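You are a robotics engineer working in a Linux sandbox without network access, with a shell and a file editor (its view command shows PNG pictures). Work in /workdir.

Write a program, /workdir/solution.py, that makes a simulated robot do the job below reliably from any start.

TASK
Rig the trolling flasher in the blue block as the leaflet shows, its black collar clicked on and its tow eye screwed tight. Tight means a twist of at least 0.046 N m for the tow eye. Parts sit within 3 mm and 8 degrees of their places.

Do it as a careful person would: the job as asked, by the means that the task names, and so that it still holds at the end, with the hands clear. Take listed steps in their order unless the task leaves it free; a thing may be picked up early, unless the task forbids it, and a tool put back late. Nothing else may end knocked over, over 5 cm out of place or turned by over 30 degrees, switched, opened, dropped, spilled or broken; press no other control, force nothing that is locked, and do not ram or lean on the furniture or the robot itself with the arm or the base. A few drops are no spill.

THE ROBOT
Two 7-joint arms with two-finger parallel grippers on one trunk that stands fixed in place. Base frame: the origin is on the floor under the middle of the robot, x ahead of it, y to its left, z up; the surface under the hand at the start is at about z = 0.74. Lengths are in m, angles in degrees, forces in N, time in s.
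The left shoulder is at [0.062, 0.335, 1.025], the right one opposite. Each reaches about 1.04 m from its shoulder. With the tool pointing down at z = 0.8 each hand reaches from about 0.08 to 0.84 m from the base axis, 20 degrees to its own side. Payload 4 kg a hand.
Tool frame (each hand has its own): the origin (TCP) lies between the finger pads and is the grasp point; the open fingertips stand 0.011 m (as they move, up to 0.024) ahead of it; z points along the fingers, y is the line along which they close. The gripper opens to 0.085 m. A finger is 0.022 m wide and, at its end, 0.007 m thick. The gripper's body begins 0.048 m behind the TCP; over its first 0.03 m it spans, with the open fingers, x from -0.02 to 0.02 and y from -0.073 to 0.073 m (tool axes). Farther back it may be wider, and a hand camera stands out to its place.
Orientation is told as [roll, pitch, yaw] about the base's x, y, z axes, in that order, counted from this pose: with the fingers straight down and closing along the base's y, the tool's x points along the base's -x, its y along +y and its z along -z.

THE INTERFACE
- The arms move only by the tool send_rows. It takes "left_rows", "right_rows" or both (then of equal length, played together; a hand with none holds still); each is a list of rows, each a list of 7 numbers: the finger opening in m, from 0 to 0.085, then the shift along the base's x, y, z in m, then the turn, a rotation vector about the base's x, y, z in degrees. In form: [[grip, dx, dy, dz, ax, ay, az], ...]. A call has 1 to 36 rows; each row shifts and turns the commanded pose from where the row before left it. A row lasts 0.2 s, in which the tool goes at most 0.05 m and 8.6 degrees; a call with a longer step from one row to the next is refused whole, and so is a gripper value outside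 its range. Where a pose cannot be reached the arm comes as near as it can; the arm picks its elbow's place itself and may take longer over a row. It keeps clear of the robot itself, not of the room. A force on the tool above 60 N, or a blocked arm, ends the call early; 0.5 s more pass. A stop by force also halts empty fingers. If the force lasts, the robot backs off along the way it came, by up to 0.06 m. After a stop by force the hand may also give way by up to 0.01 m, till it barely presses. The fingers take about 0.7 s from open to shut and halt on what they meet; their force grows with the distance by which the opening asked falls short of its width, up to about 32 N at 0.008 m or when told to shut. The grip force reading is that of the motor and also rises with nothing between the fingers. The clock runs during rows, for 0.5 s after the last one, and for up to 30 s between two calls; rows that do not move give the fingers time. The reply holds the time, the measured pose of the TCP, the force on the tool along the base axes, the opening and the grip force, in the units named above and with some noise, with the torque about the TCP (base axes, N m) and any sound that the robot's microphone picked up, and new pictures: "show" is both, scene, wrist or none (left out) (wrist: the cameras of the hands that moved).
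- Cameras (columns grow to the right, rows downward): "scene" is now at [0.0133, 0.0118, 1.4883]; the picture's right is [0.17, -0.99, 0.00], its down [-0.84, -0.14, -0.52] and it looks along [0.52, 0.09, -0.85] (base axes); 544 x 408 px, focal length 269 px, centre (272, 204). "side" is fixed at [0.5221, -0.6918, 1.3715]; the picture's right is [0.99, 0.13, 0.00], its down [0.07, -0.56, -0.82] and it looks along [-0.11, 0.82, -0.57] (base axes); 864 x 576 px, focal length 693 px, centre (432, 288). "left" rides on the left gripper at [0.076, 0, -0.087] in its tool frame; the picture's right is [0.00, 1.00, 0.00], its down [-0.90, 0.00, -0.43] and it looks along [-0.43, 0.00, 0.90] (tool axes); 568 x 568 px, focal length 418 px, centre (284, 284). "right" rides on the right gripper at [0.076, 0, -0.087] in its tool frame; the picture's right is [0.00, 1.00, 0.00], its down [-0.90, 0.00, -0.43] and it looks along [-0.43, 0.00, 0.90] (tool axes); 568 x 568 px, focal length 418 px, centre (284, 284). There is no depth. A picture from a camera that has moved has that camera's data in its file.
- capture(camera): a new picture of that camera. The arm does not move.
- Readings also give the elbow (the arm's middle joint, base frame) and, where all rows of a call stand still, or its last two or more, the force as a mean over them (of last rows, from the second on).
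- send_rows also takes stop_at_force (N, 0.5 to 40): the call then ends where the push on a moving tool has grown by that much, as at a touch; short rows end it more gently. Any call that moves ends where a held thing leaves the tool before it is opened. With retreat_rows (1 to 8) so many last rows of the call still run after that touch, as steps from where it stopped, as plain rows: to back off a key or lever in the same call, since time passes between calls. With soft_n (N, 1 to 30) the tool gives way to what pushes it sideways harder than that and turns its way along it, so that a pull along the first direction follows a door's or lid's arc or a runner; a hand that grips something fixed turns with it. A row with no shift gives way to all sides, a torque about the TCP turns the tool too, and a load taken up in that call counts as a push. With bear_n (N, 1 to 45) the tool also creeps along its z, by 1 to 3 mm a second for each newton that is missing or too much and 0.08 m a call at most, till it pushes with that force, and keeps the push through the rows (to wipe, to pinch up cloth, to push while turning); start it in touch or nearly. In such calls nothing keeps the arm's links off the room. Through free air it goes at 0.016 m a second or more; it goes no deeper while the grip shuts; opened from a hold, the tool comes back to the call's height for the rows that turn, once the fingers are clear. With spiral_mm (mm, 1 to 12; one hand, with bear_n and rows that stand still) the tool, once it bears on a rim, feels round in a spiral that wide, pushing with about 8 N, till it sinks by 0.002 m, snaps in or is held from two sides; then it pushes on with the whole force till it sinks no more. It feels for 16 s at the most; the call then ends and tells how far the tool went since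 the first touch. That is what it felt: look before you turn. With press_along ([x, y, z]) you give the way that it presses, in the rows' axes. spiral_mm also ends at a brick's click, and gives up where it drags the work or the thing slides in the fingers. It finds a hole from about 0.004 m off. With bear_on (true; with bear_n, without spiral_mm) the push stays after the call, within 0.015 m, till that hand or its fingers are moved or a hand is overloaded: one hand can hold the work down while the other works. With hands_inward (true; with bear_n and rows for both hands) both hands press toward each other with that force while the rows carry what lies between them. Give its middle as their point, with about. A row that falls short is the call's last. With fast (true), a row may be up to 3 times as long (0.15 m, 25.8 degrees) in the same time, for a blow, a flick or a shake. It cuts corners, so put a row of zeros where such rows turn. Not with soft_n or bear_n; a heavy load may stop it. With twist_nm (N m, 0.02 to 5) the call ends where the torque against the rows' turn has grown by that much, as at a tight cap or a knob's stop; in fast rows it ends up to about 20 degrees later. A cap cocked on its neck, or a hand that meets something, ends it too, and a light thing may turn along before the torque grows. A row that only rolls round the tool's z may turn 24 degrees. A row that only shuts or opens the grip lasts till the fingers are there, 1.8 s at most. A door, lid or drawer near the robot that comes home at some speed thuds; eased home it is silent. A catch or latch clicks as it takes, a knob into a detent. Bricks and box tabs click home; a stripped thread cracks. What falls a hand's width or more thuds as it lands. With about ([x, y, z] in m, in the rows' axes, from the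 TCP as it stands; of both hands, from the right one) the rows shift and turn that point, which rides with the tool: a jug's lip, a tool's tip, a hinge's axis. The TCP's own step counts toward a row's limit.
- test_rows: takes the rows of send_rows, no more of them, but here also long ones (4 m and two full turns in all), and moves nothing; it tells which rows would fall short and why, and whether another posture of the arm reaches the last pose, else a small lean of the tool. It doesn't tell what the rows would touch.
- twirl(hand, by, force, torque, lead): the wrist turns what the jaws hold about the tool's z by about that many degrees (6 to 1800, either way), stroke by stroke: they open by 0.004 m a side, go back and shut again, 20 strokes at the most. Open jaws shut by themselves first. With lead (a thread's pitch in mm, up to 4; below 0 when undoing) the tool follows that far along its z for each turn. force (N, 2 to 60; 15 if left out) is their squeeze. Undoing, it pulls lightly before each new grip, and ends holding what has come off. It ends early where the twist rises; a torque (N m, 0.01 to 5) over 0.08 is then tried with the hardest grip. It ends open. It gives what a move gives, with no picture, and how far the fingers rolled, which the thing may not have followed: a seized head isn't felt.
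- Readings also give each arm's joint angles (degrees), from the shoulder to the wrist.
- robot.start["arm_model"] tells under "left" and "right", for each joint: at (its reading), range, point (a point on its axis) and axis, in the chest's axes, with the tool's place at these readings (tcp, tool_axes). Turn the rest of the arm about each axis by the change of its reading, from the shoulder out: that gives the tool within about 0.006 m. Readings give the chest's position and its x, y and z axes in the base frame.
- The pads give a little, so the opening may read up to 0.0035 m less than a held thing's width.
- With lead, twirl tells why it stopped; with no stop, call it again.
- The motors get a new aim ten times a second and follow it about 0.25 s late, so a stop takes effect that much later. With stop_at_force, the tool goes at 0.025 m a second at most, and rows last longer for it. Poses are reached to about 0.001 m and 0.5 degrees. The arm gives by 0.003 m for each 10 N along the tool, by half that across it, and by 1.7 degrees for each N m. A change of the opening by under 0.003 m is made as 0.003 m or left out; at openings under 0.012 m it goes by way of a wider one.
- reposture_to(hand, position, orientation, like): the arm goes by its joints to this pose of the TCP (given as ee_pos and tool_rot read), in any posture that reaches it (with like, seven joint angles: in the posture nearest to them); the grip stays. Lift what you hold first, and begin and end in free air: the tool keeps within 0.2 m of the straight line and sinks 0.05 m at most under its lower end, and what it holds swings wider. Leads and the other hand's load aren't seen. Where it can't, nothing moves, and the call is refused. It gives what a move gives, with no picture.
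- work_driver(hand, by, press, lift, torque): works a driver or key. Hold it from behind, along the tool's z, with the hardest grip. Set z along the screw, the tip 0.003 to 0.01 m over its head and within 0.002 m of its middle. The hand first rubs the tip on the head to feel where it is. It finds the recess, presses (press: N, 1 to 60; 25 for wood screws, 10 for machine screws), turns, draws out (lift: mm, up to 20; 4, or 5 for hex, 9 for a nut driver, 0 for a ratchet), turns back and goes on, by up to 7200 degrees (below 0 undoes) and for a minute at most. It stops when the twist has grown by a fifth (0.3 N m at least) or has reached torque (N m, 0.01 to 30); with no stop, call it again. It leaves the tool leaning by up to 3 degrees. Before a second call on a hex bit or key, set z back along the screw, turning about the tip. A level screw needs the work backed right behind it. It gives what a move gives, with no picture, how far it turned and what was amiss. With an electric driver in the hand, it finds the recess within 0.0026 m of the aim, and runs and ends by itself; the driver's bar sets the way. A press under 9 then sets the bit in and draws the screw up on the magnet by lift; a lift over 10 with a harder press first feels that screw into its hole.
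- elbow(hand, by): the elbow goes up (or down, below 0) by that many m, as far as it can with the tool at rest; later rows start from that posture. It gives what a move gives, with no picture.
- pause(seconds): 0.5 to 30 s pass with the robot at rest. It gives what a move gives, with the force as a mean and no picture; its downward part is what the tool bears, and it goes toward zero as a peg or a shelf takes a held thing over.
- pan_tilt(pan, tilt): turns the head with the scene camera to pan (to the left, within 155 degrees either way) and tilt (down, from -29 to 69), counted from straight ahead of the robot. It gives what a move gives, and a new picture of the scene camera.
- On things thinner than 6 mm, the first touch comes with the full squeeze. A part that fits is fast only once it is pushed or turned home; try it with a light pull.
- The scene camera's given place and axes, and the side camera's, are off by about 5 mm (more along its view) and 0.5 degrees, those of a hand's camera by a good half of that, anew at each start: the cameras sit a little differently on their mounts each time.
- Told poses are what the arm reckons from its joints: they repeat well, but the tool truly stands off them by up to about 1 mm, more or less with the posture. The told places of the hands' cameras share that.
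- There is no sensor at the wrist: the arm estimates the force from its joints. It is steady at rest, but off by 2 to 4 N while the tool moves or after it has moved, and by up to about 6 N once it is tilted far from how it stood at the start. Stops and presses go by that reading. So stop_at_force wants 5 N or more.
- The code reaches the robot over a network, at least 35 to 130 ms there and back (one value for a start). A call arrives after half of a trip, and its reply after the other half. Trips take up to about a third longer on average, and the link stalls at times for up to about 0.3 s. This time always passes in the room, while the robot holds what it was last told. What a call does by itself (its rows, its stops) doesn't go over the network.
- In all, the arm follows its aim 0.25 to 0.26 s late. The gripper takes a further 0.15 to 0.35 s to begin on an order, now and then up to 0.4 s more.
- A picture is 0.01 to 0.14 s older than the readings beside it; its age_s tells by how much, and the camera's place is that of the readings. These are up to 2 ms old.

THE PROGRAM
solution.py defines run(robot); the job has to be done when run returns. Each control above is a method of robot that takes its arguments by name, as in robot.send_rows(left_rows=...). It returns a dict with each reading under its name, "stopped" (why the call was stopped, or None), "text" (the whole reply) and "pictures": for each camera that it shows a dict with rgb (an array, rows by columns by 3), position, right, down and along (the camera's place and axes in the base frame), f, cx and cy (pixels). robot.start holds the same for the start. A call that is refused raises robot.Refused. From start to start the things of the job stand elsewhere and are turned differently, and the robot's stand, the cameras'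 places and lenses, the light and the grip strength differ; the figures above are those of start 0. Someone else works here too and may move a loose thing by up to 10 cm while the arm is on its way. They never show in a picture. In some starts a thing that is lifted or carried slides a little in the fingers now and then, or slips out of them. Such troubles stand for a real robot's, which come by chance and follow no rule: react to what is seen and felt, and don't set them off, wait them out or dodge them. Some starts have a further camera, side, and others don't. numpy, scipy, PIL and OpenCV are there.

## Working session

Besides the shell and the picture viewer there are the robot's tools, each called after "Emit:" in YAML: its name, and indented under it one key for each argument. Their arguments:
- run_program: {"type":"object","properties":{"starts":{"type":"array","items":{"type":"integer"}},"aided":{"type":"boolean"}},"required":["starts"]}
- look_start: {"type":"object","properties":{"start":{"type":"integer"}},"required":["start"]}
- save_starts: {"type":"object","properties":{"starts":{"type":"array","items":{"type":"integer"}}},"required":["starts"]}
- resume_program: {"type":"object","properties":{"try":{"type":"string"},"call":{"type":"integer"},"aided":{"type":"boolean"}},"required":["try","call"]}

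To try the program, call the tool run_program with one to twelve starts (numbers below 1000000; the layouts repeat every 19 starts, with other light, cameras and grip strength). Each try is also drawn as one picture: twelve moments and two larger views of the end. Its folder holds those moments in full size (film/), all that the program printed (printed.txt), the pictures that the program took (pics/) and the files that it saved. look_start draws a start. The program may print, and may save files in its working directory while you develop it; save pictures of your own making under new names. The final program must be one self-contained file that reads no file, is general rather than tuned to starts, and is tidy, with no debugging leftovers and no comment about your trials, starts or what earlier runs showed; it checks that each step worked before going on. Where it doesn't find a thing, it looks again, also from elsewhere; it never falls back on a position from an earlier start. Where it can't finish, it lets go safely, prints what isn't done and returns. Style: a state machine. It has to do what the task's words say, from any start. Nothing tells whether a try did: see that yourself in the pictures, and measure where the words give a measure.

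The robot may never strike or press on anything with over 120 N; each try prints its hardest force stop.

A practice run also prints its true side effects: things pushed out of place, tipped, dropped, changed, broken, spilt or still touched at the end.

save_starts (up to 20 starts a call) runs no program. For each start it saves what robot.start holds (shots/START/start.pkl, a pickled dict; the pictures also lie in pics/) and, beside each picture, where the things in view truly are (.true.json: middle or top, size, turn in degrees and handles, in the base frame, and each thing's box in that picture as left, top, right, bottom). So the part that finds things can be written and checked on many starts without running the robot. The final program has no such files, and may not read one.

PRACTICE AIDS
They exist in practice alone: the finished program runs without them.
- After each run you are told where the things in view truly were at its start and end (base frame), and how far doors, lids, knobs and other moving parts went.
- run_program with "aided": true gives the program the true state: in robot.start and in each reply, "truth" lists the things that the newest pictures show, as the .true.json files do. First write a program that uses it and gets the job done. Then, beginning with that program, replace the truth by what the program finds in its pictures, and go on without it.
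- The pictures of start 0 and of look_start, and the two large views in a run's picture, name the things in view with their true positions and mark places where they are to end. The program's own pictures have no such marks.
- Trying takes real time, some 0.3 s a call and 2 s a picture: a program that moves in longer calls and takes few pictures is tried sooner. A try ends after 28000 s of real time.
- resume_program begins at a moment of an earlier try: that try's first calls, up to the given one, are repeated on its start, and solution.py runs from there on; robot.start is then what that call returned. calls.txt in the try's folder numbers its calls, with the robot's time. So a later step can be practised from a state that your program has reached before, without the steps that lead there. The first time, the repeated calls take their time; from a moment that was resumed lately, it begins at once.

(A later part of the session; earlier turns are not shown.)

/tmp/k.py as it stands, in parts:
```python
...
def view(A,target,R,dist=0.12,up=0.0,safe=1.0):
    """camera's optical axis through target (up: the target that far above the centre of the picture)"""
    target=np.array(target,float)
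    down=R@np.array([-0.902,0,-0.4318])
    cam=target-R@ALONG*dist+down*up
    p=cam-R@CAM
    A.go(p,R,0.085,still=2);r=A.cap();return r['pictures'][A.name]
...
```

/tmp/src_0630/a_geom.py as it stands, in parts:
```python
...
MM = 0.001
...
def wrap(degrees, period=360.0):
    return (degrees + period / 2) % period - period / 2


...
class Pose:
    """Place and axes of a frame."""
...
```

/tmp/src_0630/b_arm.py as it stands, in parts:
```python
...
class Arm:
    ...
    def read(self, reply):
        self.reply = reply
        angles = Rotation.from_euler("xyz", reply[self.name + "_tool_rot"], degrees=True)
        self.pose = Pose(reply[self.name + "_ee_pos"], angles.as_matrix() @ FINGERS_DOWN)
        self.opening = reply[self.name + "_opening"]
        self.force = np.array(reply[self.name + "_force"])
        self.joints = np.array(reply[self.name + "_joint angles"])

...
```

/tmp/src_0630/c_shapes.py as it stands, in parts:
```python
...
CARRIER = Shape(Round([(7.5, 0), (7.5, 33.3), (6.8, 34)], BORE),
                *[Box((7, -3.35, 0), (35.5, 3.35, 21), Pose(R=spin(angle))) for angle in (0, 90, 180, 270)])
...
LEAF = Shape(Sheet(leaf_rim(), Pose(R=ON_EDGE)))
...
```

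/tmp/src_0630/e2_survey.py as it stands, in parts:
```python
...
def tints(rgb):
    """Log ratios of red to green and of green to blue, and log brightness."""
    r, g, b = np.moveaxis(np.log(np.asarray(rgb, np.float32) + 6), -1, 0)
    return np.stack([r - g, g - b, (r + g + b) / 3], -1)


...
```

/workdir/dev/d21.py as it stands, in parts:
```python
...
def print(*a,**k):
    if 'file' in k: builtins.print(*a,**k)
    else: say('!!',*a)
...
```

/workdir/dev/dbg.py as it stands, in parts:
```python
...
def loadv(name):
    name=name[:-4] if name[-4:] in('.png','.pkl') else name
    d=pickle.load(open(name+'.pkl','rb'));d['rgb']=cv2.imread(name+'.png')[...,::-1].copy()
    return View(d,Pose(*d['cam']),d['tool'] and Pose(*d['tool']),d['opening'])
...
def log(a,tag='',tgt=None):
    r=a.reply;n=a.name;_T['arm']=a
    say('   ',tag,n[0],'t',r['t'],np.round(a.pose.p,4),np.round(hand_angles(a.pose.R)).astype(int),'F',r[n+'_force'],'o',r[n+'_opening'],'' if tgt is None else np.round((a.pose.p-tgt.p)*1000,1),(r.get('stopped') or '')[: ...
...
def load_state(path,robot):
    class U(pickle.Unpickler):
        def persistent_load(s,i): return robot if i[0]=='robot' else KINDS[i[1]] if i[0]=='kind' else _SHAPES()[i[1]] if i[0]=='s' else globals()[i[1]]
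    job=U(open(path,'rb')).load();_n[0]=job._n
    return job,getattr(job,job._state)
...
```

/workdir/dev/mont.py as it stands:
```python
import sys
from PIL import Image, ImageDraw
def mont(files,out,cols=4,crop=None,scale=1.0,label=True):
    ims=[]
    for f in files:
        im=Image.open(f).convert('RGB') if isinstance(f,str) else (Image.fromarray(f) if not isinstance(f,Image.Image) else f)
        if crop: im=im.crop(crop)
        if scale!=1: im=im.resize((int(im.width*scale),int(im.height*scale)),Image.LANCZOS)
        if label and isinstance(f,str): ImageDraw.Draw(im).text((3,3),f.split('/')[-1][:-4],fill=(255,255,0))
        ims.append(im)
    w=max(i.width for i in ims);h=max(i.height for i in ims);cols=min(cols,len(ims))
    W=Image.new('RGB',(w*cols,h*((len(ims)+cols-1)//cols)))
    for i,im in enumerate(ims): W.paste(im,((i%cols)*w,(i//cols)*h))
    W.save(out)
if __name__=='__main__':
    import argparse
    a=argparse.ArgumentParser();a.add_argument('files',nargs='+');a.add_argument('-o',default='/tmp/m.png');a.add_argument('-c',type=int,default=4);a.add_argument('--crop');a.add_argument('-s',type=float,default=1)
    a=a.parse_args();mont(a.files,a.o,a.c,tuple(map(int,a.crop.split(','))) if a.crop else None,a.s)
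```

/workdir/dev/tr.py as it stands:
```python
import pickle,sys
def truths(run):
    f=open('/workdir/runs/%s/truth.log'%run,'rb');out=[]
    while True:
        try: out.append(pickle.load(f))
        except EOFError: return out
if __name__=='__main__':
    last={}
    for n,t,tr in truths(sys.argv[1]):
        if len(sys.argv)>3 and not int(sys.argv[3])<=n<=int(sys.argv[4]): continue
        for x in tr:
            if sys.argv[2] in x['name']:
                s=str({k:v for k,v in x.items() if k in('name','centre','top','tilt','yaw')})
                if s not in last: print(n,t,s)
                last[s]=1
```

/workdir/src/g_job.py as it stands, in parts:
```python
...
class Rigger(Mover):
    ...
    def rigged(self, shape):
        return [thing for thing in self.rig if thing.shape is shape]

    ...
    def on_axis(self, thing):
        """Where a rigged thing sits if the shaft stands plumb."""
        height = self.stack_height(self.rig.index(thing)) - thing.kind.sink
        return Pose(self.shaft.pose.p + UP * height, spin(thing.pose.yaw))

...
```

```bash
cd /workdir && cat src/d_world.py; cat dev/dbg.py dev/drive.py dev/trotor.py dev/env.py
```

```text
# ---------------------------------------------------------------- the kit and the bench

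WALLS = np.array([0.42, 0.57])  # how far behind and left of the board's middle the arms may go
THREAD_TILT = 52


class Kind:
    """A sort of part. It is gripped where it is width wide, at height hold; the pads reach dip below that.

    On the shaft it sinks over the part below and takes up rise. Let go with a lean under rock, it falls on its foot;
    knocked over, it leans by lying. Its stand holds it at height perch over the board. A fit of sure finds it.
    """

    def __init__(self, name, shape, colour, width=0, hold=0, dip=0, rise=None, sink=0, spins=range(0, 360, 15),
                 tilt=THREAD_TILT, rock=24, lying=90, perch=0, sure=0.45):
        self.name, self.shape, self.colour, self.spins, self.tilt = name, shape, colour, spins, tilt
        self.width, self.hold, self.dip, self.sink, self.perch = np.array([width, hold, dip, sink, perch]) * MM
        self.rise = shape.height - self.sink if rise is None else rise * MM
        self.rock, self.lying, self.sure = rock, lying, sure
        self.unlike = colour if colour in ("red", "green", "orange", "blue") else "foreign"
        self.reversible = shape in (BEAD, KEEL, COLLAR, TUBE)


# In the order in which they are looked for: the plainest first.
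KINDS = {kind.name: kind for kind in [
    Kind("leaflet", LEAFLET, "paper", sure=0.3),
    Kind("block", BLOCK, "blue"),
    Kind("leaf hood", HOOD, "orange", 15.6, 14.5, 4.6, sink=5.4, rock=42),
    Kind("leaf carrier", CARRIER, "orange", 15, 28, 6, rock=40),
    Kind("red bead", BEAD, "red", 13, 5, 4.3),
    Kind("green bead", BEAD, "green", 13, 5, 4.3, sure=0.57),
    Kind("disc star", STAR, "grey", 61, 0.6, 6, rise=1.2, spins=(0, 90, 180, 270), perch=21),
    Kind("shaft", SHAFT, "grey", 4, 46, 11, tilt=58, rock=0, perch=8.3),
    Kind("star bush", BUSH, "white", 26, 4.5, 3.7, rise=8.2, rock=40, lying=121),
    Kind("collar", COLLAR, "black", 26, 4.2, 3.2, rise=8.4, rock=42),
    Kind("keel weight", KEEL, "grey", 18, 8, 7),
    Kind("core tube", TUBE, "white", 11, 12, 9, rock=6),
    Kind("leaf", LEAF, "grey", 1.2, 70, 8, rise=0, spins=(0,), tilt=-8, perch=6, sure=0.32),
    Kind("tow eye", EYE, "brass", 12.8, 7, 4, tilt=0),
    Kind("nose cone", CONE, "grey", 20, 3.6, 2.9, rock=34, lying=116)]}


class Body:
    def __init__(self, shape, pose):
        self.shape, self.pose = shape, pose

    @property
    def middle(self):
        return self.pose(self.shape.middle)

    @property
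    def cloud(self):
        return self.pose(self.shape.cloud)


class Thing(Body):
    def __init__(self, kind, pose, fallen=False):
        super().__init__(kind.shape, pose)
        self.kind, self.fallen, self.slot, self.measured = kind, fallen, None, False

    @property
    def perched(self):
        return self.kind.perch > 0 and not self.fallen

    @property
    def stands(self):
        return self.shape is SHAFT or lean(self.pose.axis) < 42

    @property
    def way_off(self):
        """The direction in which the fingers come to it and lift it."""
        return self.pose.axis if lean(self.pose.axis) < 42 else UP

    @property
    def flat(self):
        """Whether it is a leaf or the star, and has fallen."""
        return self.fallen and self.shape in (LEAF, STAR)

    def ends(self):
        """Its pose, and the one with the other end up if that is all the same."""
        return [self.pose, reversed_pose(self.shape, self.pose)][:1 + self.kind.reversible]


def reversed_pose(shape, pose):
    return pose @ Pose(UP * shape.height, np.diag([1.0, -1.0, -1.0]))


def box_gaps(boxes, points):
    """Least distance from points to boxes; below zero inside."""
    if not len(points):
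        return 1.0
    q = np.maximum(boxes[:, None, 0] - points, points - boxes[:, None, 1])
    return (norm(np.maximum(q, 0)) + np.minimum(q.max(2), 0)).min()


def box_corners(boxes):
    choice = np.array([[i & 1, i & 2, i & 4] for i in range(8)]) > 0
    return np.where(choice, boxes[:, None, 1], boxes[:, None, 0]).reshape(-1, 3)


class Bench:
    """The board on the table with the fixtures, the loose parts and the rig."""

    def __init__(self, board):
        self.board, self.half = board, BOARD.corners.max(0)[:2]
        self.fixtures, self.loose, self.rig = [], [], []
        self.rim = board(Sheet(np.array([[-1, -1], [1, -1], [1, 1], [-1, 1]]) * self.half / MM).edges(None)[0])

    def inset(self, points):
        """How far inside the board's edge points lie."""
        return (self.half - abs(self.board.local(points)[..., :2])).min(-1)

    def floor(self, points):
        return np.where(self.inset(points) > 0, BOARD_Z, TABLE_Z)

    def outward(self, point):
        """The way out over the board's nearest edge, in degrees."""
        local = self.board.local(point)[:2]
        return self.board.yaw + azimuth(local * (self.half - abs(local) <= self.inset(point)))

    def rim_near(self, thing):
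        """The board's edge, where it rises above a thing's foot."""
        return self.rim if self.floor(thing.middle) < BOARD_Z else self.rim[:0]

    def forget(self, thing):
        self.loose = [each for each in self.loose if each is not thing]

    def bodies(self, *but):
        return [body for body in self.fixtures + self.loose + self.rig if body not in but]

    def cloud(self, *but):
        return np.concatenate([body.cloud for body in self.bodies(*but)])

    def room(self, tool, boxes, cloud):
        """The gap between a hand and the nearest point of a cloud, up to 50 mm."""
        corners = tool(box_corners(boxes))
        near = np.all((cloud > corners.min(0) - 0.05) & (cloud < corners.max(0) + 0.05), axis=1)
        return min(0.05, box_gaps(boxes, tool.local(cloud[near])))

    def headroom(self, tool, boxes):
        """The gap between a hand and the board or table."""
        corners = tool(box_corners(boxes))
        return min((corners[:, 2] - self.floor(corners)).min(), self.room(tool, boxes, self.rim))


def pinch_point(width, dip, tilt, x=None):
    """The point between the pads that the lowest corner of a tilted hand passes by dip; x may set it to one side."""
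    sine, cosine = np.sin(np.radians(tilt)), np.cos(np.radians(tilt))
    if x is None:
        x = -max(0.0, PAD_HALF - dip / (abs(sine) + cosine)) * np.clip(tilt / 25, -1, 1)
    back = (dip - PAD_HALF * abs(sine) - x * sine) / cosine
    return np.array([x, 0, fingertip(width) - back])


def upright_tilt(axis):
    """The tilt of the hand that stands up an axis given in the tool frame."""
    return np.degrees(np.arctan2(axis[0], -axis[2]))


def pinching(point, R, pinch):
    """The tool pose with axes R that has its pinch point at point."""
    return Pose(point - R @ pinch, R)


def swung(pose, point, degrees):
    """A pose turned about the vertical through a point."""
    return Pose(point, spin(degrees)) @ Pose(-point) @ pose


def blend(a, b, share):
    return Pose(a.p + share * (b.p - a.p), turn(share * rotvec(b.R @ a.R.T)) @ a.R)


def spread(poses, step=0.015):
    """Poses at small steps along a path."""
    dense = []
    for a, b in zip(poses, poses[1:]):
        count = int(max(norm(b.p - a.p), 0.15 * norm(rotvec(b.R @ a.R.T))) / step) + 1
        dense += [blend(a, b, k / count) for k in range(count)]
    return dense + [poses[-1]]


def slide_path(middle, start, end, step=0.015):
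    """The moves of a flat part from one turn about its middle and shift to another, at small steps."""
    count = int(max(norm(end[1] - start[1]), 0.15 * np.radians(abs(end[0] - start[0]))) / step) + 2
    return [swung(Pose(), middle, angle).shifted(shift)
            for angle, shift in zip(np.linspace(start[0], end[0], count), np.linspace(start[1], end[1], count))]


def levelled(R):
    """A flat part's axes once it has settled: the one nearest to the vertical is made plumb."""
    k = abs(R[2]).argmax()
    return swing(R[:, k], UP * np.sign(R[2, k])) @ R


# ---- development helpers
import pickle, os, io
np.set_printoptions(precision=4,suppress=True,linewidth=160)
def say(*a):
    print(*a,file=open('log.txt','a'))
def keep(view,name):
    cv2.imwrite(name+'.png',view.rgb[...,::-1])
    pickle.dump(dict(f=view.f,cx=view.centre[0]+.5,cy=view.centre[1]+.5,cam=(view.camera.p,view.camera.R),tool=None if view.tool is None else (view.tool.p,view.tool.R),opening=view.opening),open(name+'.pkl','wb'))
def loadv(name):
    name=name[:-4] if name[-4:] in('.png','.pkl') else name
    d=pickle.load(open(name+'.pkl','rb'));d['rgb']=cv2.imread(name+'.png')[...,::-1].copy()
    return View(d,Pose(*d['cam']),d['tool'] and Pose(*d['tool']),d['opening'])
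_n=[0]
def note(tag,thing,prior,share,views):
    _n[0]+=1
    if thing is None:
        say('#%03d'%_n[0],tag,'NOTHING')
        for i,v in enumerate(views): keep(v,'v%03d%s_%s_nothing'%(_n[0],'abcdefghijklmnopqrstuvwxyz'[i],tag))
        return
    k=thing.kind;h=UP*k.hold
    d='' if prior is None else 'd %s rot %s'%(np.round((thing.pose(h)-prior(h))/MM,1),np.round(np.degrees(rotvec(thing.pose.R@prior.R.T)),1))
    say('#%03d'%_n[0],tag,k.name,np.round(thing.pose(h),4),'lean %.1f yaw %.1f'%(lean(thing.pose.axis),thing.pose.yaw),d,'share %.3f'%share,truth_of(tag,thing))
    for i,v in enumerate(views):
        name='v%03d%s_%s_%s'%(_n[0],'abcdefghijklmnopqrstuvwxyz'[i],tag.replace(' ',''),k.name.replace(' ',''))
        keep(v,name);pickle.dump((k.name,thing.pose.p,thing.pose.R,None if prior is None else (prior.p,prior.R)),open(name+'.fit','wb'))
_T={}
_NAMES={'green rig bead':'green bead','red rig bead':'red bead','rotor leaf':'leaf','flasher shaft':'shaft','star collar':'collar'}
def truth_of(tag,thing):
    try:
        pose=_T['arm'].pose@thing.pose if tag in('held','slid') else thing.pose
        name='shaft' if thing.kind.name=='rod' else thing.kind.name
        m=pose(KINDS[name].shape.middle)
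        c=[t for t in _T.get('truth') or [] if _NAMES.get(t['name'],t['name'])==name and 'centre' in t]
        if not c or tag=='survey': return ''
        t=min(c,key=lambda t:norm(m-t['centre']))
        return 'TRUE err %s tilt %s yaw %s'%(np.round((m-t['centre'])/MM,1),t.get('tilt'),t.get('yaw'))
    except Exception as e: return repr(e)
def log(a,tag='',tgt=None):
    r=a.reply;n=a.name;_T['arm']=a
    say('   ',tag,n[0],'t',r['t'],np.round(a.pose.p,4),np.round(hand_angles(a.pose.R)).astype(int),'F',r[n+'_force'],'o',r[n+'_opening'],'' if tgt is None else np.round((a.pose.p-tgt.p)*1000,1),(r.get('stopped') or '')[:40],extra(r))
def extra(r):
    return ' | '.join(l for l in r.get('text','').splitlines() if not l.startswith(('t:','left_','right_','chest','head pan','stopped','hardest')) and 'joints allow' not in l)[:200]
class Counted:
    def __init__(s,robot,n=0): s._r=robot;s.n=n;s.start=robot.start;s.Refused=robot.Refused
    def __getattr__(s,k):
        f=getattr(s._r,k)
        def g(**kw):
            try: r=f(**kw)
            except s.Refused as e:
                say('    [REFUSED %s]'%k,str(e)[:300],{a:np.round(b,2).tolist() if isinstance(b,list) else b for a,b in kw.items() if 'rows' not in a});raise
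            s.n+=1
            if r.get('pictures') and r.get('truth'):
                _T['truth']=r['truth'];pickle.dump((s.n,r.get('t'),r['truth']),open('truth.log','ab'))
            if k in('send_rows','reposture_to','elbow','twirl'):
                pickle.dump((s.n,k,kw,{a:b for a,b in r.items() if a not in('pictures','truth')}),open('moves.log','ab'))
                if r['stopped'] and 'as much as was asked' not in r['stopped']: say('    [STOP %d]'%s.n,r['stopped'][:200],r['left_elbow'],r['right_elbow'])
                if 'heard' in r['text']: say('    [%d t=%s]'%(s.n,r['t']),[l for l in r['text'].splitlines() if 'heard' in l])
            return r
        return g
_SHAPES=lambda:{**{k:v for k,v in globals().items() if isinstance(v,Shape)},**{'stand%d'%i:v for i,v in enumerate(STANDS.values())}}
class _P(pickle.Pickler):
    def persistent_id(s,o):
        if isinstance(o,Counted): return ('robot',)
        if isinstance(o,Kind) and o.name in KINDS: return ('kind',o.name)
        if isinstance(o,Shape):
            for k,v in _SHAPES().items():
                if v is o: return ('s',k)
        if isinstance(o,type) and globals().get(o.__name__) is o: return ('g',o.__name__)
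def checkpoint(job,state):
    if state is None: return
    job._state=state.__name__;job._n=_n[0]
    for a in job.arms: a.reply={k:v for k,v in a.reply.items() if k not in('pictures','truth','arm_model')}
    _P(open('ck_%04d.st'%job.robot.n,'wb')).dump(job)
    say('== ck',job.robot.n,state.__name__,len(job.rig),job.part and job.part.kind.name,'t',max(a.reply['t'] for a in job.arms))
    if len(job.rig)>=UNTIL: raise SystemExit
def load_state(path,robot):
    class U(pickle.Unpickler):
        def persistent_load(s,i): return robot if i[0]=='robot' else KINDS[i[1]] if i[0]=='kind' else _SHAPES()[i[1]] if i[0]=='s' else globals()[i[1]]
    job=U(open(path,'rb')).load();_n[0]=job._n
    return job,getattr(job,job._state)
UNTIL=99

import builtins
def print(*a,**k):
    builtins.print(*a,**k)
    if 'file' not in k: say('!!',*a)
def run(robot):
    robot=Counted(robot)
    if RESUME:
        robot.n=int(RESUME[-7:-3]);job,state=load_state(RESUME,robot);job.get_bearings=state
    else: job=Rigger(robot)
    try: job.run()
    except SystemExit: pass
    except Exception:
        import traceback;print(traceback.format_exc()[-900:])
exec(open('/workdir/dev/env.py').read())
import re,time
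from tr import truths
class R: pass
def tinted(view):
    v=copy.copy(view);t=tints(cv2.GaussianBlur(view.rgb,(0,0),.7));v.img=np.dstack([t[...,0]]*3)*.2;return v
res=[]
for d in sorted(glob.glob('/workdir/runs/022_start*')):
    TR=truths(d.split('/')[-1]);L=open(d+'/log.txt').read().splitlines()
    for i,l in enumerate(L):
        if l.startswith('== ck'): ck=int(l.split()[2])
        m=re.match(r'#(\d+) rotor',l)
        if not m: continue
        fs=sorted(glob.glob(d+'/v%s?_rotor*.png'%m[1]));job,_=load_state(d+'/ck_%04d.st'%ck,R());views=[loadv(f) for f in fs]
        nxt=[int(x.split()[2]) for x in L[i:] if x.startswith('== ck')][0]
        T=[t for n,_,t in TR if n>ck and any(x['name']=='leaf carrier' for x in t)][0];T=[x for x in T if x['name']=='leaf carrier'][0]
        carrier=job.rigged(CARRIER)[0];pivot,prior=UP*.021,job.on_axis(carrier)
        n,p,Rm,_=pickle.load(open(fs[0][:-4]+'.fit','rb'));out=[(Pose(p,Rm),0)]
        tv=[tinted(v) for v in views]
        t=best_move(CARRIER,prior,tv,np.array([[0,0,0,0,0,.7],[0,0,.001,0,0,0]]),pivot)
        t=best_move(CARRIER,t,tv,shifts(*LEVEL*.005),pivot)
        a=fit(CARRIER,t,tv,[.002,.002,.0005],[.5,.5,5],pivot=pivot);out.append(a)
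        out.append(fit(CARRIER,a[0],views,[.001,.001,.0005],[.5,.5,2],(2,2),pivot=pivot))
        side=views[1].tool.R[:,1];rad=np.cross(UP,side)
        row=[[(P(CARRIER.middle)-T['centre'])@w/MM for w in (side,rad,UP)]+[wrap(P.yaw-T['yaw'],90),s] for P,s in out];res.append(row)
        if abs(np.array(row)[:,[0,3]]).max()>1.5: print(d[-2:],m[1],np.round(row,1).tolist())
res=np.array(res);print(len(res));print(res.mean(0));print(res.std(0));print(res.min(0));print(res.max(0))
import sys,glob
sys.path.insert(0,'/workdir/dev')
for _f in sorted(glob.glob('/workdir/src/*.py')): exec(compile(open(_f).read(),_f,'exec'))
exec(open('/workdir/dev/dbg.py').read())
from mont import mont
def section(v,c,half=22,z0=-3,z1=25,s=14,normal=None):
    """picture on the upright plane through c that faces the camera; c=(x,y,zbase)"""
    c=np.array(c,float);d=unit((c-v.camera.p)*[1,1,0]) if normal is None else normal;e=np.cross(d,UP)
    X,Z=np.meshgrid(np.arange(-half*s,half*s+1)/s,np.arange(z1*s,z0*s-1,-1)/s)
    im=cv2.remap(v.rgb,*v.project(c+X[...,None]*MM*e+Z[...,None]*MM*UP).astype(np.float32).transpose(2,0,1),cv2.INTER_CUBIC)
    im=(255*(im/255.)**0.75).astype(np.uint8).copy()
    for x in range(-half//5*5+5,half+1,5):
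        for z in range(0,z1+1,5): cv2.circle(im,(int((x+half)*s),int((z1-z)*s)),1,(0,255,255) if x and z else (255,0,255),-1)
    return im
def plan_view(v,c,half=22,s=10):
    c=np.array(c,float);X,Y=np.meshgrid(np.arange(-half*s,half*s+1)/s,np.arange(half*s,-half*s-1,-1)/s)
    im=cv2.remap(v.rgb,*v.project(c+np.dstack([X,Y,0*X])*MM).astype(np.float32).transpose(2,0,1),cv2.INTER_CUBIC)
    im=(255*(im/255.)**0.75).astype(np.uint8).copy()
    for x in range(-half//5*5+5,half+1,5):
        for z in range(-half//5*5+5,half+1,5): cv2.circle(im,(int((x+half)*s),int((half-z)*s)),1,(0,255,255) if x and z else (255,0,255),-1)
    return im
def overlay(v,shape,pose,half=None,s=3,more=()):
    c=v.project(pose(shape.middle));half=half or int(shape.radius*v.f/v.camera.local(pose(shape.middle))[2]*1.25)+6
    s=s if s>20 else s*2*half;k=s/(2*half)
    M=np.array([[k,0,(half-c[0])*k],[0,k,(half-c[1])*k]]);im=cv2.warpAffine(v.rgb,M,(int(s),int(s)),flags=cv2.INTER_CUBIC)
    for sh,po in ((shape,pose),*more):
        for u in seen_edges(sh,po,v)[1]: cv2.circle(im,tuple(np.round((M@np.r_[u,1])*16).astype(int)),20,(0,255,255),-1,cv2.LINE_AA,4)
    return im
def survey_data(N):
    d=glob.glob('/workdir/runs/01[78]_start%d'%N)[0];p,R,T,names=pickle.load(open(d+'/survey.pkl','rb'))
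    return Pose(p,R),[loadv(d+'/s%d'%i) for i in range(len(names))],names,T,loadv(d+'/scene')
NAMES={'green rig bead':'green bead','red rig bead':'red bead','rotor leaf':'leaf','flasher shaft':'shaft','star collar':'collar'}
def true_things(T):
    out=[];seen=[]
    for t in T:
        k=KINDS[NAMES.get(t['name'],t['name'])];R=spin(t['yaw'])
        if any(n==k.name and norm(np.array(c)-t['centre'])<.005 for n,c in seen): continue
        seen.append((k.name,t['centre']))
        if k.name=='shaft': R=np.array([[0,0,1],[-1,0,0],[0,-1,0.]]).T
        th=Thing(k,Pose(np.array(t['centre'])-R@k.shape.middle,R));th.tilt=t['tilt'];out.append(th)
    S=[t for t in out if t.kind.name=='shaft'][0].middle.copy();S[2]=BOARD_Z
    th=Thing(KINDS['block'],Pose(S+[0.076,-0.014,0],spin(90)));th.tilt=0
    return out+[th],S
```

```bash
cd /workdir && cat src/e2_survey.py; cp -r src dev/bak/src_0840
```

```text
# ---------------------------------------------------------------- finding things

def tints(rgb):
    """Log ratios of red to green and of green to blue, and log brightness."""
    r, g, b = np.moveaxis(np.log(np.asarray(rgb, np.float32) + 6), -1, 0)
    return np.stack([r - g, g - b, (r + g + b) / 3], -1)


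def fixed_view(picture):
    return View(picture, Pose(picture["position"], np.array([picture[axis] for axis in ("right", "down", "along")]).T))


def find_board(view):
    """Roughly where the board lies: the patch of its size that is warmest against what is round it."""
    cell = 0.005
    x, y = np.mgrid[0:1.1:cell, -0.9:0.9:cell]
    uv = view.project(np.dstack([x, y, np.full_like(x, BOARD_Z)]))
    tint = tints(sample(view.rgb, uv))
    warmth = tint[..., 0] + tint[..., 1]
    seen = view.contains(uv)
    warmth = np.clip(warmth - np.median(warmth[seen]), -0.25, 0.35) * seen
    size = tuple(np.round(BOARD.corners.max(0)[1::-1] * 2 / cell).astype(int))
    wider = (size[0] + 12, size[1] + 12)
    best = (-np.inf, None)
    for yaw in range(-20, 21, 2):
        to_grid = cv2.getRotationMatrix2D((x.shape[1] / 2, x.shape[0] / 2), yaw, 1)
        turned = cv2.warpAffine(warmth, to_grid, x.shape[::-1], flags=cv2.WARP_INVERSE_MAP)
        merit = 2 * cv2.boxFilter(turned, -1, size, normalize=False) - cv2.boxFilter(turned, -1, wider, normalize=False)
        row, column = np.unravel_index(merit.argmax(), merit.shape)
        if merit.max() > best[0]:
            column, row = to_grid @ [column, row, 1]
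            best = merit.max(), Pose([x[0, 0] + row * cell, y[0, 0] + column * cell, BOARD_Z], spin(yaw))
    return best[1]


HUES = {"wood": (0.0, 0.0, 0.035, 0.04), "brown": (0.15, 0.05, 0.07, 0.08), "table": (-0.32, -0.18, 0.04, 0.04),
        "grey": (-0.12, -0.22, 0.055, 0.07), "blue": (-0.29, -0.43, 0.045, 0.05), "orange": (0.53, 0.3, 0.11, 0.25),
        "red": (1.0, -0.08, 0.25, 0.12), "green": (-0.62, 0.6, 0.17, 0.22), "brass": (0.03, 0.55, 0.09, 0.22)}


def colour_maps(view, board):
    """How likely each pixel has each colour. Hues are means and spreads of the tints, counted from the board's."""
    tint = tints(cv2.GaussianBlur(view.rgb, (0, 0), 0.6))
    on_board = (BOARD.draw(view, board) > 0) & (view.covered == 0)
    a, b, light = np.moveaxis(tint - np.median(tint[on_board] if on_board.any() else tint[0], axis=0), -1, 0)
    odds = {name: (1 + (((a - a0) / da) ** 2 + ((b - b0) / db) ** 2) / 8) ** -5 / np.sqrt(da * db)
            for name, (a0, b0, da, db) in HUES.items()}
    total = sum(odds.values())
    maps = {name: (each / total).astype(np.float32) for name, each in odds.items()}
    blurred_rim = cv2.morphologyEx(BOARD.draw(view, board), cv2.MORPH_GRADIENT, np.ones((3, 3))) > 0
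    maps["grey"][blurred_rim] *= 0.5
    maps["white"] = maps["grey"] * np.clip((light + 0.7) / 0.3, 0, 1)
    maps["black"] = maps["grey"] * np.clip((-0.3 - light) / 0.3, 0, 1)
    maps["paper"] = (1 - maps["table"]) * (view.hit(np.dstack(np.meshgrid(*map(np.arange, view.size))), BOARD_Z)[..., 0] > board.p[0] + 0.155)
    maps["foreign"] = 1 - maps["wood"] - maps["brown"] - maps["table"] - maps["blue"]
    return maps


def some(points, count):
    return points[np.random.default_rng(0).permutation(len(points))[:count]]


def probes(shape, R):
    """Points of a shape that has these axes, and points just outside its plan; from the floor under its middle."""
    pose = shape.resting(R, np.zeros(3), 0.0)
    face = shape.showing(R)
    cloud = pose(face.cloud)
    size = int(shape.radius / MM) + 8
    plan = np.zeros((2 * size, 2 * size), np.uint8)
    for piece in face.pieces:
        piece.draw(plan, lambda points: ((pose @ piece.place)(points)[:, 1::-1] / MM + size).astype(np.float32))
    gap = cv2.distanceTransform(1 - plan, cv2.DIST_L2, 5)
    around = (np.argwhere(abs(gap - 3) < 0.5) - size) * MM
    around = some(around, 80)
    nearest = norm(around[:, None] - cloud[:, :2]).argmin(1)
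    depth = cv2.distanceTransform(plan, cv2.DIST_L2, 5)
    inner = []
    for piece in face.pieces:
        points = (pose @ piece.place)(piece.cloud())
        depths = depth[tuple(np.round(points[:, :2] / MM + size).astype(int).T)]
        inner.append(points[depths >= min(2, depths.max() / 2)])
    return some(np.concatenate(inner), 80), np.c_[around, cloud[nearest, 2]], cloud


class Search:
    """Looks for things in some pictures, over a patch of the bench that is cut into cells."""

    LAYER, LAYERS = 4 * MM, 27

    def __init__(self, bench, views, middle, half, cell, misleading=()):
        self.bench, self.views, self.cell = bench, [copy.copy(view) for view in views], cell
        self.misleading = misleading
        self.maps = [colour_maps(view, bench.board) for view in views]
        for view in self.views:
            view.bench = bench
        self.corner, self.counts = middle[:2] - half, (2 * np.broadcast_to(half, 2) / cell).astype(int)
        self.spots = np.c_[self.corner + cell * np.argwhere(np.ones(self.counts)), np.zeros(self.counts.prod())]
        self.floor = np.where(bench.inset(self.spots) > 2 * MM, BOARD_Z, TABLE_Z).reshape(self.counts)

    def explain(self, *bodies):
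        """Takes the pixels of known things out of the search."""
        for view, body in itertools.product(self.views, bodies):
            if view.camera.local(body.pose(body.shape.corners))[:, 2].min() > 0.01:
                view.covered = view.covered | cv2.dilate(body.shape.draw(view, body.pose), np.ones((5, 5), np.uint8))

    def explain_room(self):
        """Takes wide grey or blue areas beside the board out of the search."""
        for view, maps in zip(self.views, self.maps):
            size = int(0.032 * view.f / (view.camera.p[2] - TABLE_Z)) | 1
            beside = (maps["grey"] + maps["blue"] > 0.5) & (BOARD.draw(view, self.bench.board) == 0)
            wide = cv2.blur(beside.astype(np.float32), (size, size)) > 0.9
            view.covered = view.covered | cv2.dilate(wide.astype(np.uint8), np.ones((size + 4, size + 4), np.uint8))

    def volume(self, colour):
        """For each cell at each height, how much the pictures agree that it has a colour."""
        sums = np.zeros((self.LAYERS, *self.counts, 2), np.float32)
        for view, maps in zip(self.views, self.maps):
            seen = np.dstack([maps[colour], np.ones_like(maps[colour])]) * (view.covered == 0)[..., None]
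            lens = np.array([[view.f, 0, view.centre[0]], [0, view.f, view.centre[1]], [0, 0, 1]]) @ view.camera.R.T
            beside = seen * (1 - BOARD.draw(view, self.bench.board))[..., None]
            for k, z in enumerate(TABLE_Z + self.LAYER * np.arange(self.LAYERS)):
                origin = at_height(self.corner, z) - view.camera.p
                sums[k] += cv2.warpPerspective(seen if z > BOARD_Z - 3 * MM else beside, lens @ np.c_[[0, self.cell, 0], [self.cell, 0, 0], origin],
                                               self.counts[::-1].tolist(), flags=cv2.WARP_INVERSE_MAP | cv2.INTER_LINEAR)
        return sums[..., 0] / (sums[..., 1] + 0.15)

    def cells(self, spots, points):
        index = np.round((spots[:, None, :2] + points[:, :2] - self.corner) / self.cell).astype(int)
        return np.clip(index[..., 0], 0, self.counts[0] - 1), np.clip(index[..., 1], 0, self.counts[1] - 1)

    def read(self, volume, spots, heights, points):
        layer = np.round((heights[:, None] + points[:, 2] - TABLE_Z) / self.LAYER).astype(int)
        return volume[(np.clip(layer, 0, self.LAYERS - 1), *self.cells(spots, points))]

    def best_place(self, kind, way, spots, inside, outside):
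        """Where a part that lies in a certain way agrees best with the colours: the merit and the pose."""
        inner, around, cloud = probes(kind.shape, way.R)
        low = np.r_[some(cloud[cloud[:, 2] < BOARD_Z - TABLE_Z], 150), np.zeros((1, 3))]

        def ground(spots):
            return self.bench.floor(spots) if way.downhill is None else np.full(len(spots), TABLE_Z)

        floor = ground(spots) + way.lift
        rough = self.read(inside, spots, floor, inner[:12]).mean(1) - self.read(outside, spots, floor, around[::8]).mean(1)
        spots = spots[np.argsort(-rough)[:400]]
        for step in min(kind.shape.radius, 0.064) * np.array([1 / 8, 1 / 16, 1 / 32, 0, 0]):
            floor = (self.floor[self.cells(spots, low)] - low[:, 2]).max(1)
            steady = abs(floor - ground(spots)) < 4 * MM
            floor += way.lift
            merit = self.read(inside, spots, floor, inner).mean(1) * (1 - self.read(outside, spots, floor, around).mean(1))
            merit *= steady * self.trust(spots)
            best = merit.argmax()
            found = merit[best], kind.shape.resting(way.R, spots[best], floor[best])
            spots = spots[best] + np.mgrid[-3:4, -3:4, 0:1].reshape(3, -1).T * max(step, self.cell / 2)
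        return found

    def trust(self, spots):
        """Less for the places where a closer look has shown nothing."""
        return np.prod([1 - 0.4 * (norm((spots - place)[..., :2]) < 0.015) for place in self.misleading], axis=0)

    def guesses(self, kind, fallen):
        """For each way that a part may lie: the merit of its best place, the pose there and the odds of that way."""
        radius, inside, outside = kind.shape.radius, self.volume(kind.colour), self.volume(kind.unlike) ** 2
        layers = int((kind.shape.height + kind.perch) / self.LAYER) + 7
        near = cv2.dilate(inside[:layers].max(0), np.ones((int(min(radius, 0.04) / self.cell) | 1,) * 2)) > 0.5
        spots, found = self.spots[near.ravel()], []
        for way in fallen_ways(kind) if fallen and kind.perch else usual_ways(kind, self.bench.board):
            places = spots[self.bench.inset(spots) > 0.02] if way.lift else spots
            if way.downhill is not None:
                reach = way.downhill * radius
                places = spots[(self.bench.inset(spots + reach) < 0) & (self.bench.inset(spots - reach) > 0)]
            if len(places):
                found.append((*self.best_place(kind, way, places, inside, outside), way.odds))
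        return sorted(found, key=lambda guess: -guess[0] * guess[2])

    def agreement(self, kind, pose):
        """How well a part's outline encloses its colour, with bare ground round it."""
        shape, sums = kind.shape.showing(pose.R), np.full((2, 2), 1e-6)
        for view, maps in zip(self.views, self.maps):
            uv = view.project(pose(shape.corners))
            gap = int(min(2.5 * MM * view.f / norm(pose.p - view.camera.p), 10)) + 2
            low, high = (np.clip(corner, 0, view.size).astype(int) for corner in (uv.min(0) - gap, uv.max(0) + gap + 1))
            if np.all(high > low):
                crop, blank = np.s_[low[1]:high[1], low[0]:high[0]], np.zeros((high - low)[::-1], np.uint8)
                inside, free = shape.draw(view, pose, blank.copy(), low), view.covered[crop] == 0
                if pose(shape.corners)[:, 2].min() < BOARD_Z - 0.008 and self.bench.inset(pose(shape.middle)) < 0:
                    free &= BOARD.draw(view, self.bench.board, blank, low) == 0
                away = cv2.distanceTransform(1 - inside, cv2.DIST_L2, 3)
                for k, (zone, likely) in enumerate(((away == 0, maps[kind.colour][crop]),
                                                    ((away > 1) & (away <= gap), 1 - maps[kind.unlike][crop] ** 2))):
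                    sums[k] += likely[zone & free].sum(), (zone & free).sum()
        return np.prod(sums[:, 0] / (sums[:, 1] + 3))

    def rate(self, kind, pose, odds=1.0, loose=False):
        """Fits a guess to the pictures; gives how well it then agrees with them, and its pose.

        A part that is level is kept so, unless it is let loose.
        """
        close = self.cell < 1.5 * MM
        level = not loose and (abs(pose.R[2]).max() if kind.perch else abs(pose.axis[2])) > 0.999
        if kind.shape is SHAFT:
            pose = best_move(SHAFT, pose, self.views, shifts(pose.axis * 0.025, np.cross(UP, pose.axis) * 0.002))
        elif close and kind.shape.radius > 0.02:
            pose = best_move(kind.shape, pose, self.views, shifts(*LEVEL * 0.004))
        shift = np.array([2, 2, 3 if kind.perch and not level else 1]) * MM
        for _ in range(2 if kind.perch and not level else 1):
            pose, share = fit(kind.shape.showing(pose.R), pose, self.views, shift, [0.01, 0.01, 5] if level else 6,
                              (9, 6, 4, 2, 2) if close else (4, 3, 2, 2))
        return odds * self.trust(pose(kind.shape.middle)) * np.sqrt(share * self.agreement(kind, pose)), pose

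    def find(self, kind, fallen=False, known=()):
        """The most likely part of a kind, which may still be at a known pose; and how well it fits the pictures."""
        guesses = self.guesses(kind, fallen)
        count = 60 if self.cell < 1.5 * MM else 30 if fallen else 8
        tries = [(pose, odds) for k, (merit, pose, odds) in enumerate(guesses)
                 if merit > 0.6 * guesses[0][0] and (k < count or odds == 1 and k < 3 * count)]
        rated = [self.rate(kind, *each) for each in tries + [(pose, 0.95) for pose in known]]
        if not rated:
            return None, 0.0
        quality, pose = max(rated, key=lambda each: each[0])
        if fallen and kind.shape is SHAFT:
            quality, pose = max((self.rate(kind, end @ Pose(R=spin(roll))) for end in (pose, reversed_pose(SHAFT, pose))
                                 for roll in (0, 45, 90, 135)), key=lambda each: each[0])
        elif fallen:
            quality, pose = max((quality, pose), self.rate(kind, pose, 0.9, loose=True), key=lambda each: each[0])
        return Thing(kind, pose, fallen), quality


# A way to lie: the part's axes, how likely that is, how high something holds it up, and where it leans off the board.
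Way = collections.namedtuple("Way", "R odds lift downhill", defaults=(1, 0.0, None))


def usual_ways(kind, board):
    """The ways a part may be found: on its stand if it has one, else on its foot, on its side or leaning."""
    shape = kind.shape
    if shape is SHAFT:
        return [Way(spin(board.yaw + yaw) @ pitch(90), lift=kind.perch) for yaw in range(0, 360, 90)]
    yaws = {STAR: range(0, 90, 6), CARRIER: range(0, 90, 9), EYE: range(0, 180, 45), BLOCK: (0, 90),
            LEAFLET: range(-30, 31, 2)}.get(shape, (0,))
    upright = [spin(board.yaw + yaw) for yaw in yaws]
    ways = [Way(R, lift=kind.perch) for R in upright]
    if shape not in (STAR, BLOCK, LEAF, LEAFLET):
        rolls = {EYE: {90: 0.99, 45: 0.9, 135: 0.9, 0: 0.9}, CARRIER: {45: 0.9}}.get(shape, {0: 0.9})
        step = 5 if shape is TUBE else 15
        for yaw, roll in itertools.product(range(0, 180 if kind.reversible else 360, step), rolls):
            ways.append(Way(spin(yaw) @ pitch(kind.lying) @ spin(roll), rolls[roll]))
    if shape in (CARRIER, HOOD, COLLAR):
        for side, angle, R in itertools.product(board.yaw + np.arange(0, 360, 90), (15, 25, 35), upright):
            ways.append(Way(tipped(side, angle) @ R, 0.95, downhill=heading(side)))
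    return ways


def fallen_ways(kind):
    """The ways a part that belongs on a stand may lie once it has been dropped."""
    if kind.shape is SHAFT:
        return [Way(spin(yaw) @ pitch(angle), lift=lift * MM)
                for yaw in range(0, 360, 2) for angle, lift in ((90, 0), (90, 8), (90, 22), (83, 0), (97, 0))]
    if kind.shape is STAR:
        ways = [Way(spin(yaw), lift=lift) for yaw in range(0, 90, 6) for lift in (0, kind.perch)]
        return ways + [Way(tipped(side, angle) @ spin(yaw), 0.9, lift * MM) for yaw in range(0, 90, 10)
                       for side in range(0, 360, 45) for angle, lift in ((12, 0), (24, 0), (15, 10))]
    ways = [Way(spin(yaw) @ pitch(90) @ spin(roll), odds, lift * MM) for yaw in range(0, 180, 9)
            for roll, lift, odds in ((90, 0, 1), (90, 21, 0.9), (0, 0, 0.9), (30, 0, 0.9), (60, 0, 0.9), (120, 0, 0.9), (150, 0, 0.9))]
    return ways + [Way(spin(yaw) @ pitch(angle) @ spin(90), 0.9) for yaw in range(0, 360, 12) for angle in (75, 55, 30)]


def fit_fallen_shaft(prior, views):
    """Measures a shaft that has been dropped; its tab tells how it is rolled."""
    spot = UP * KINDS["shaft"].hold
    pose = best_move(SHAFT, prior, views, shifts(prior.axis * 0.015, np.cross(UP, prior.axis) * 0.004))
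    pose = fit(SHAFT, pose, views, 0.003, 2, pivot=spot)[0]
    rolls = [fit(TAB, pose @ Pose(R=spin(roll)), views, 0.0007, 4, (4, 3, 2, 2)) for roll in range(0, 180, 15)]
    tab = max(rolls, key=lambda each: each[1])[0]
    return fit(SHAFT, Pose(tab.p, swing(tab.axis, pose.axis) @ tab.R), views, 0.001, 1, (3, 2, 2), pivot=spot)


def presence(thing, view, board):
    """How plainly a picture shows a thing at its pose, by its edges and its colour."""
    shape = thing.shape.showing(thing.pose.R)
    pose, share = fit(shape, thing.pose, [view], [0.0007, 0.0007, 0.001], [1, 1, 4])
    inside = (shape.draw(view, pose) > 0) & (view.covered == 0)
    return share * colour_maps(view, board)[thing.kind.colour][inside].sum() / (inside.sum() + 1)


def read_leaf(pose, views):
    """Turns a leaf's frame so that x is toward its smooth edge and y is its printed face.

    That face has a stripe along the smooth edge; from the other face the jagged edge looks rough.
    """
    angles, radii = np.radians(np.linspace(-32, 32, 130)), 59.4 - np.array([[-0.5], [0.5], [3.6], [8]])
    stripe, rough = np.zeros(2), np.zeros(2)
    for k, side in enumerate((1, -1)):
        points = pose(np.dstack([side * (radii * np.cos(angles) - 43.9), 0 * radii * angles, 40 + radii * np.sin(angles)]) * MM)
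        red = np.concatenate([np.log(sample(view.rgb, view.project(points))[..., 0] + 6.0) for view in views], axis=1)
        stripe[k], rough[k] = np.median(red[3] - red[2]), np.median(abs(red[:2, 4:] - red[:2, :-4]).max(0))
    printed = stripe.max() > 0.25
    x = np.array([1, -1])[stripe.argmax() if printed else rough.argmin()]
    y = np.sign(pose.local(views[0].camera.p)[1]) * (1 if printed else -1)
    return pose @ Pose(LEAF.middle, np.diag([x, y, x * y])) @ Pose(-LEAF.middle)
```

```bash
cd /workdir && cat > dev/trotor2.py <<'EOF'
exec(open('/workdir/dev/env.py').read())
import re,time
from tr import truths
class R: pass
def tinted(view):
    v=copy.copy(view);t=tints(cv2.GaussianBlur(view.rgb,(0,0),.7));v.img=np.dstack([t[...,0]]*3)*.2;return v
cases=[]
for d in sorted(glob.glob('/workdir/runs/022_start*')):
    TR=truths(d.split('/')[-1]);L=open(d+'/log.txt').read().splitlines()
    for i,l in enumerate(L):
        if l.startswith('== ck'): ck=int(l.split()[2])
        m=re.match(r'#(\d+) rotor',l)
        if not m: continue
        fs=sorted(glob.glob(d+'/v%s?_rotor*.png'%m[1]));job,_=load_state(d+'/ck_%04d.st'%ck,R());views=[loadv(f) for f in fs]
        T=[t for n,_,t in TR if n>ck and any(x['name']=='leaf carrier' for x in t)][0];T=[x for x in T if x['name']=='leaf carrier'][0]
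        carrier=job.rigged(CARRIER)[0];prior=job.on_axis(carrier)
        cases.append((d[-2:],m[1],fs,(prior.p,prior.R),T,len(job.rigged(LEAF)),(job.shaft.pose.p,job.shaft.pose.R)))
pickle.dump(cases,open('/tmp/rotor_cases.pkl','wb'))
for c in cases:
    prior=Pose(*c[3]);T=c[4]
    print(c[0],c[1],c[5],np.round((prior(CARRIER.middle)-T['centre'])/MM,1),round(wrap(prior.yaw-T['yaw'],90),1),T['tilt'])
EOF
python3 dev/trotor2.py
```

```text
57 085 0 [0.4 1.9 1.8] -0.0 1
57 089 1 [0.4 1.9 1.8] 0.4 1
57 093 2 [-0.6  1.9  1.8] -1.9 1
57 097 3 [0.4 1.9 1.8] -2.9 2
58 185 0 [-2.5 -0.   2. ] -0.8 1
58 189 1 [-2.5 -0.   2. ] -0.5 1
58 193 2 [ 0.5 -0.   2. ] 0.2 1
58 197 3 [ 1.5 -0.   2. ] 1.2 1
59 085 0 [-2.4 -1.6  2.6] 1.9 0
59 089 1 [-2.4 -1.6  2.6] 1.6 0
59 093 2 [-2.4 -1.6  2.6] -0.4 0
59 097 3 [-3.4 -1.6  2.6] 0.1 1
60 091 0 [ 1.5 -0.7  1.4] 1.9 1
60 095 1 [ 0.5 -0.7  1.4] 0.1 1
60 099 2 [-1.5 -0.7  1.4] -1.0 0
60 103 3 [-1.5 -0.7  1.4] -0.2 0
61 085 0 [-3.  -1.3  1.5] 1.3 1
61 089 1 [-3.  -1.3  1.5] 0.2 1
61 091 1 [-2.  -1.3  1.5] 1.1 1
61 093 1 [-2.  -1.3  1.5] 0.1 1
61 097 1 [-2.  -1.3  1.5] 2.7 1
61 101 2 [-2.  -1.3  1.5] -0.0 1
61 103 2 [-2.  -1.3  1.5] -1.0 1
61 105 2 [-2.  -1.3  1.5] -1.9 1
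61 109 2 [-2.  -2.3  1.5] -1.3 1
61 111 2 [-2.  -2.3  1.5] -1.4 1
61 113 2 [-2.  -2.3  1.5] -1.7 1
61 117 2 [-2.  -2.3  1.5] -2.0 1
62 088 0 [0.8 1.7 2.1] -1.1 1
62 092 1 [0.8 0.7 2.1] -2.0 1
62 096 2 [-1.2  0.7  2.1] -0.5 1
62 100 3 [-2.2  1.7  2.1] 1.0 0
63 085 0 [-2.4 -1.2  1. ] -0.5 1
63 089 1 [-1.4 -1.2  1. ] 0.4 1
63 093 2 [-1.4 -1.2  1. ] 0.5 1
63 097 3 [-1.4 -1.2  1. ] -0.1 1
64 094 0 [1.  0.9 2.3] 2.1 1
64 098 1 [-2.   0.9  2.3] 0.0 1
64 102 2 [-2.   1.9  2.3] 0.4 2
64 106 3 [-2.   0.9  2.3] 1.9 1
65 105 0 [ 2.8 -2.   2.8] -1.4 1
65 109 1 [ 0.8 -2.   2.8] -0.6 1
65 113 2 [-0.2 -2.   2.8] -0.3 1
65 117 3 [-1.2 -3.   2.8] -0.9 1
66 105 0 [ 0.5 -1.5  2.5] 3.1 1
66 109 1 [ 0.5 -1.5  2.5] 3.1 1
66 113 2 [ 0.5 -1.5  2.5] 2.1 1
66 117 3 [-0.5 -1.5  2.5] -0.9 0
67 098 0 [-2.7  1.5  1.8] -0.6 1
67 102 1 [-2.7  1.5  1.8] -0.9 1
67 106 2 [-1.7  0.5  1.8] -1.8 1
67 110 3 [1.3 1.5 1.8] -0.8 1
68 091 0 [-2.6 -0.7  2. ] -2.8 1
68 095 1 [-2.6 -0.7  2. ] -2.0 1
68 099 2 [-2.6 -0.7  2. ] -0.7 1
68 101 2 [-2.6 -1.7  2. ] -1.6 1
68 103 2 [-2.6 -1.7  2. ] -1.2 1
68 107 2 [-2.6 -2.7  2. ] -1.5 1
68 109 2 [-2.6 -2.7  2. ] -2.4 1
68 111 2 [-2.6 -2.7  2. ] -1.7 1
68 115 2 [-2.6 -2.7  2. ] -0.8 1
```

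```bash
cd /workdir && python3 dev/show.py 022:61 rotor -n 6 -c 3 -s 520 -f; ls runs/022_start61/*rotor* | head
```

```text
runs/022_start61/v085a_rotor_leafcarrier.fit
runs/022_start61/v085a_rotor_leafcarrier.pkl
runs/022_start61/v085a_rotor_leafcarrier.png
runs/022_start61/v085b_rotor_leafcarrier.fit
runs/022_start61/v085b_rotor_leafcarrier.pkl
runs/022_start61/v085b_rotor_leafcarrier.png
runs/022_start61/v089a_rotor_leafcarrier.fit
runs/022_start61/v089a_rotor_leafcarrier.pkl
runs/022_start61/v089a_rotor_leafcarrier.png
runs/022_start61/v089b_rotor_leafcarrier.fit
```

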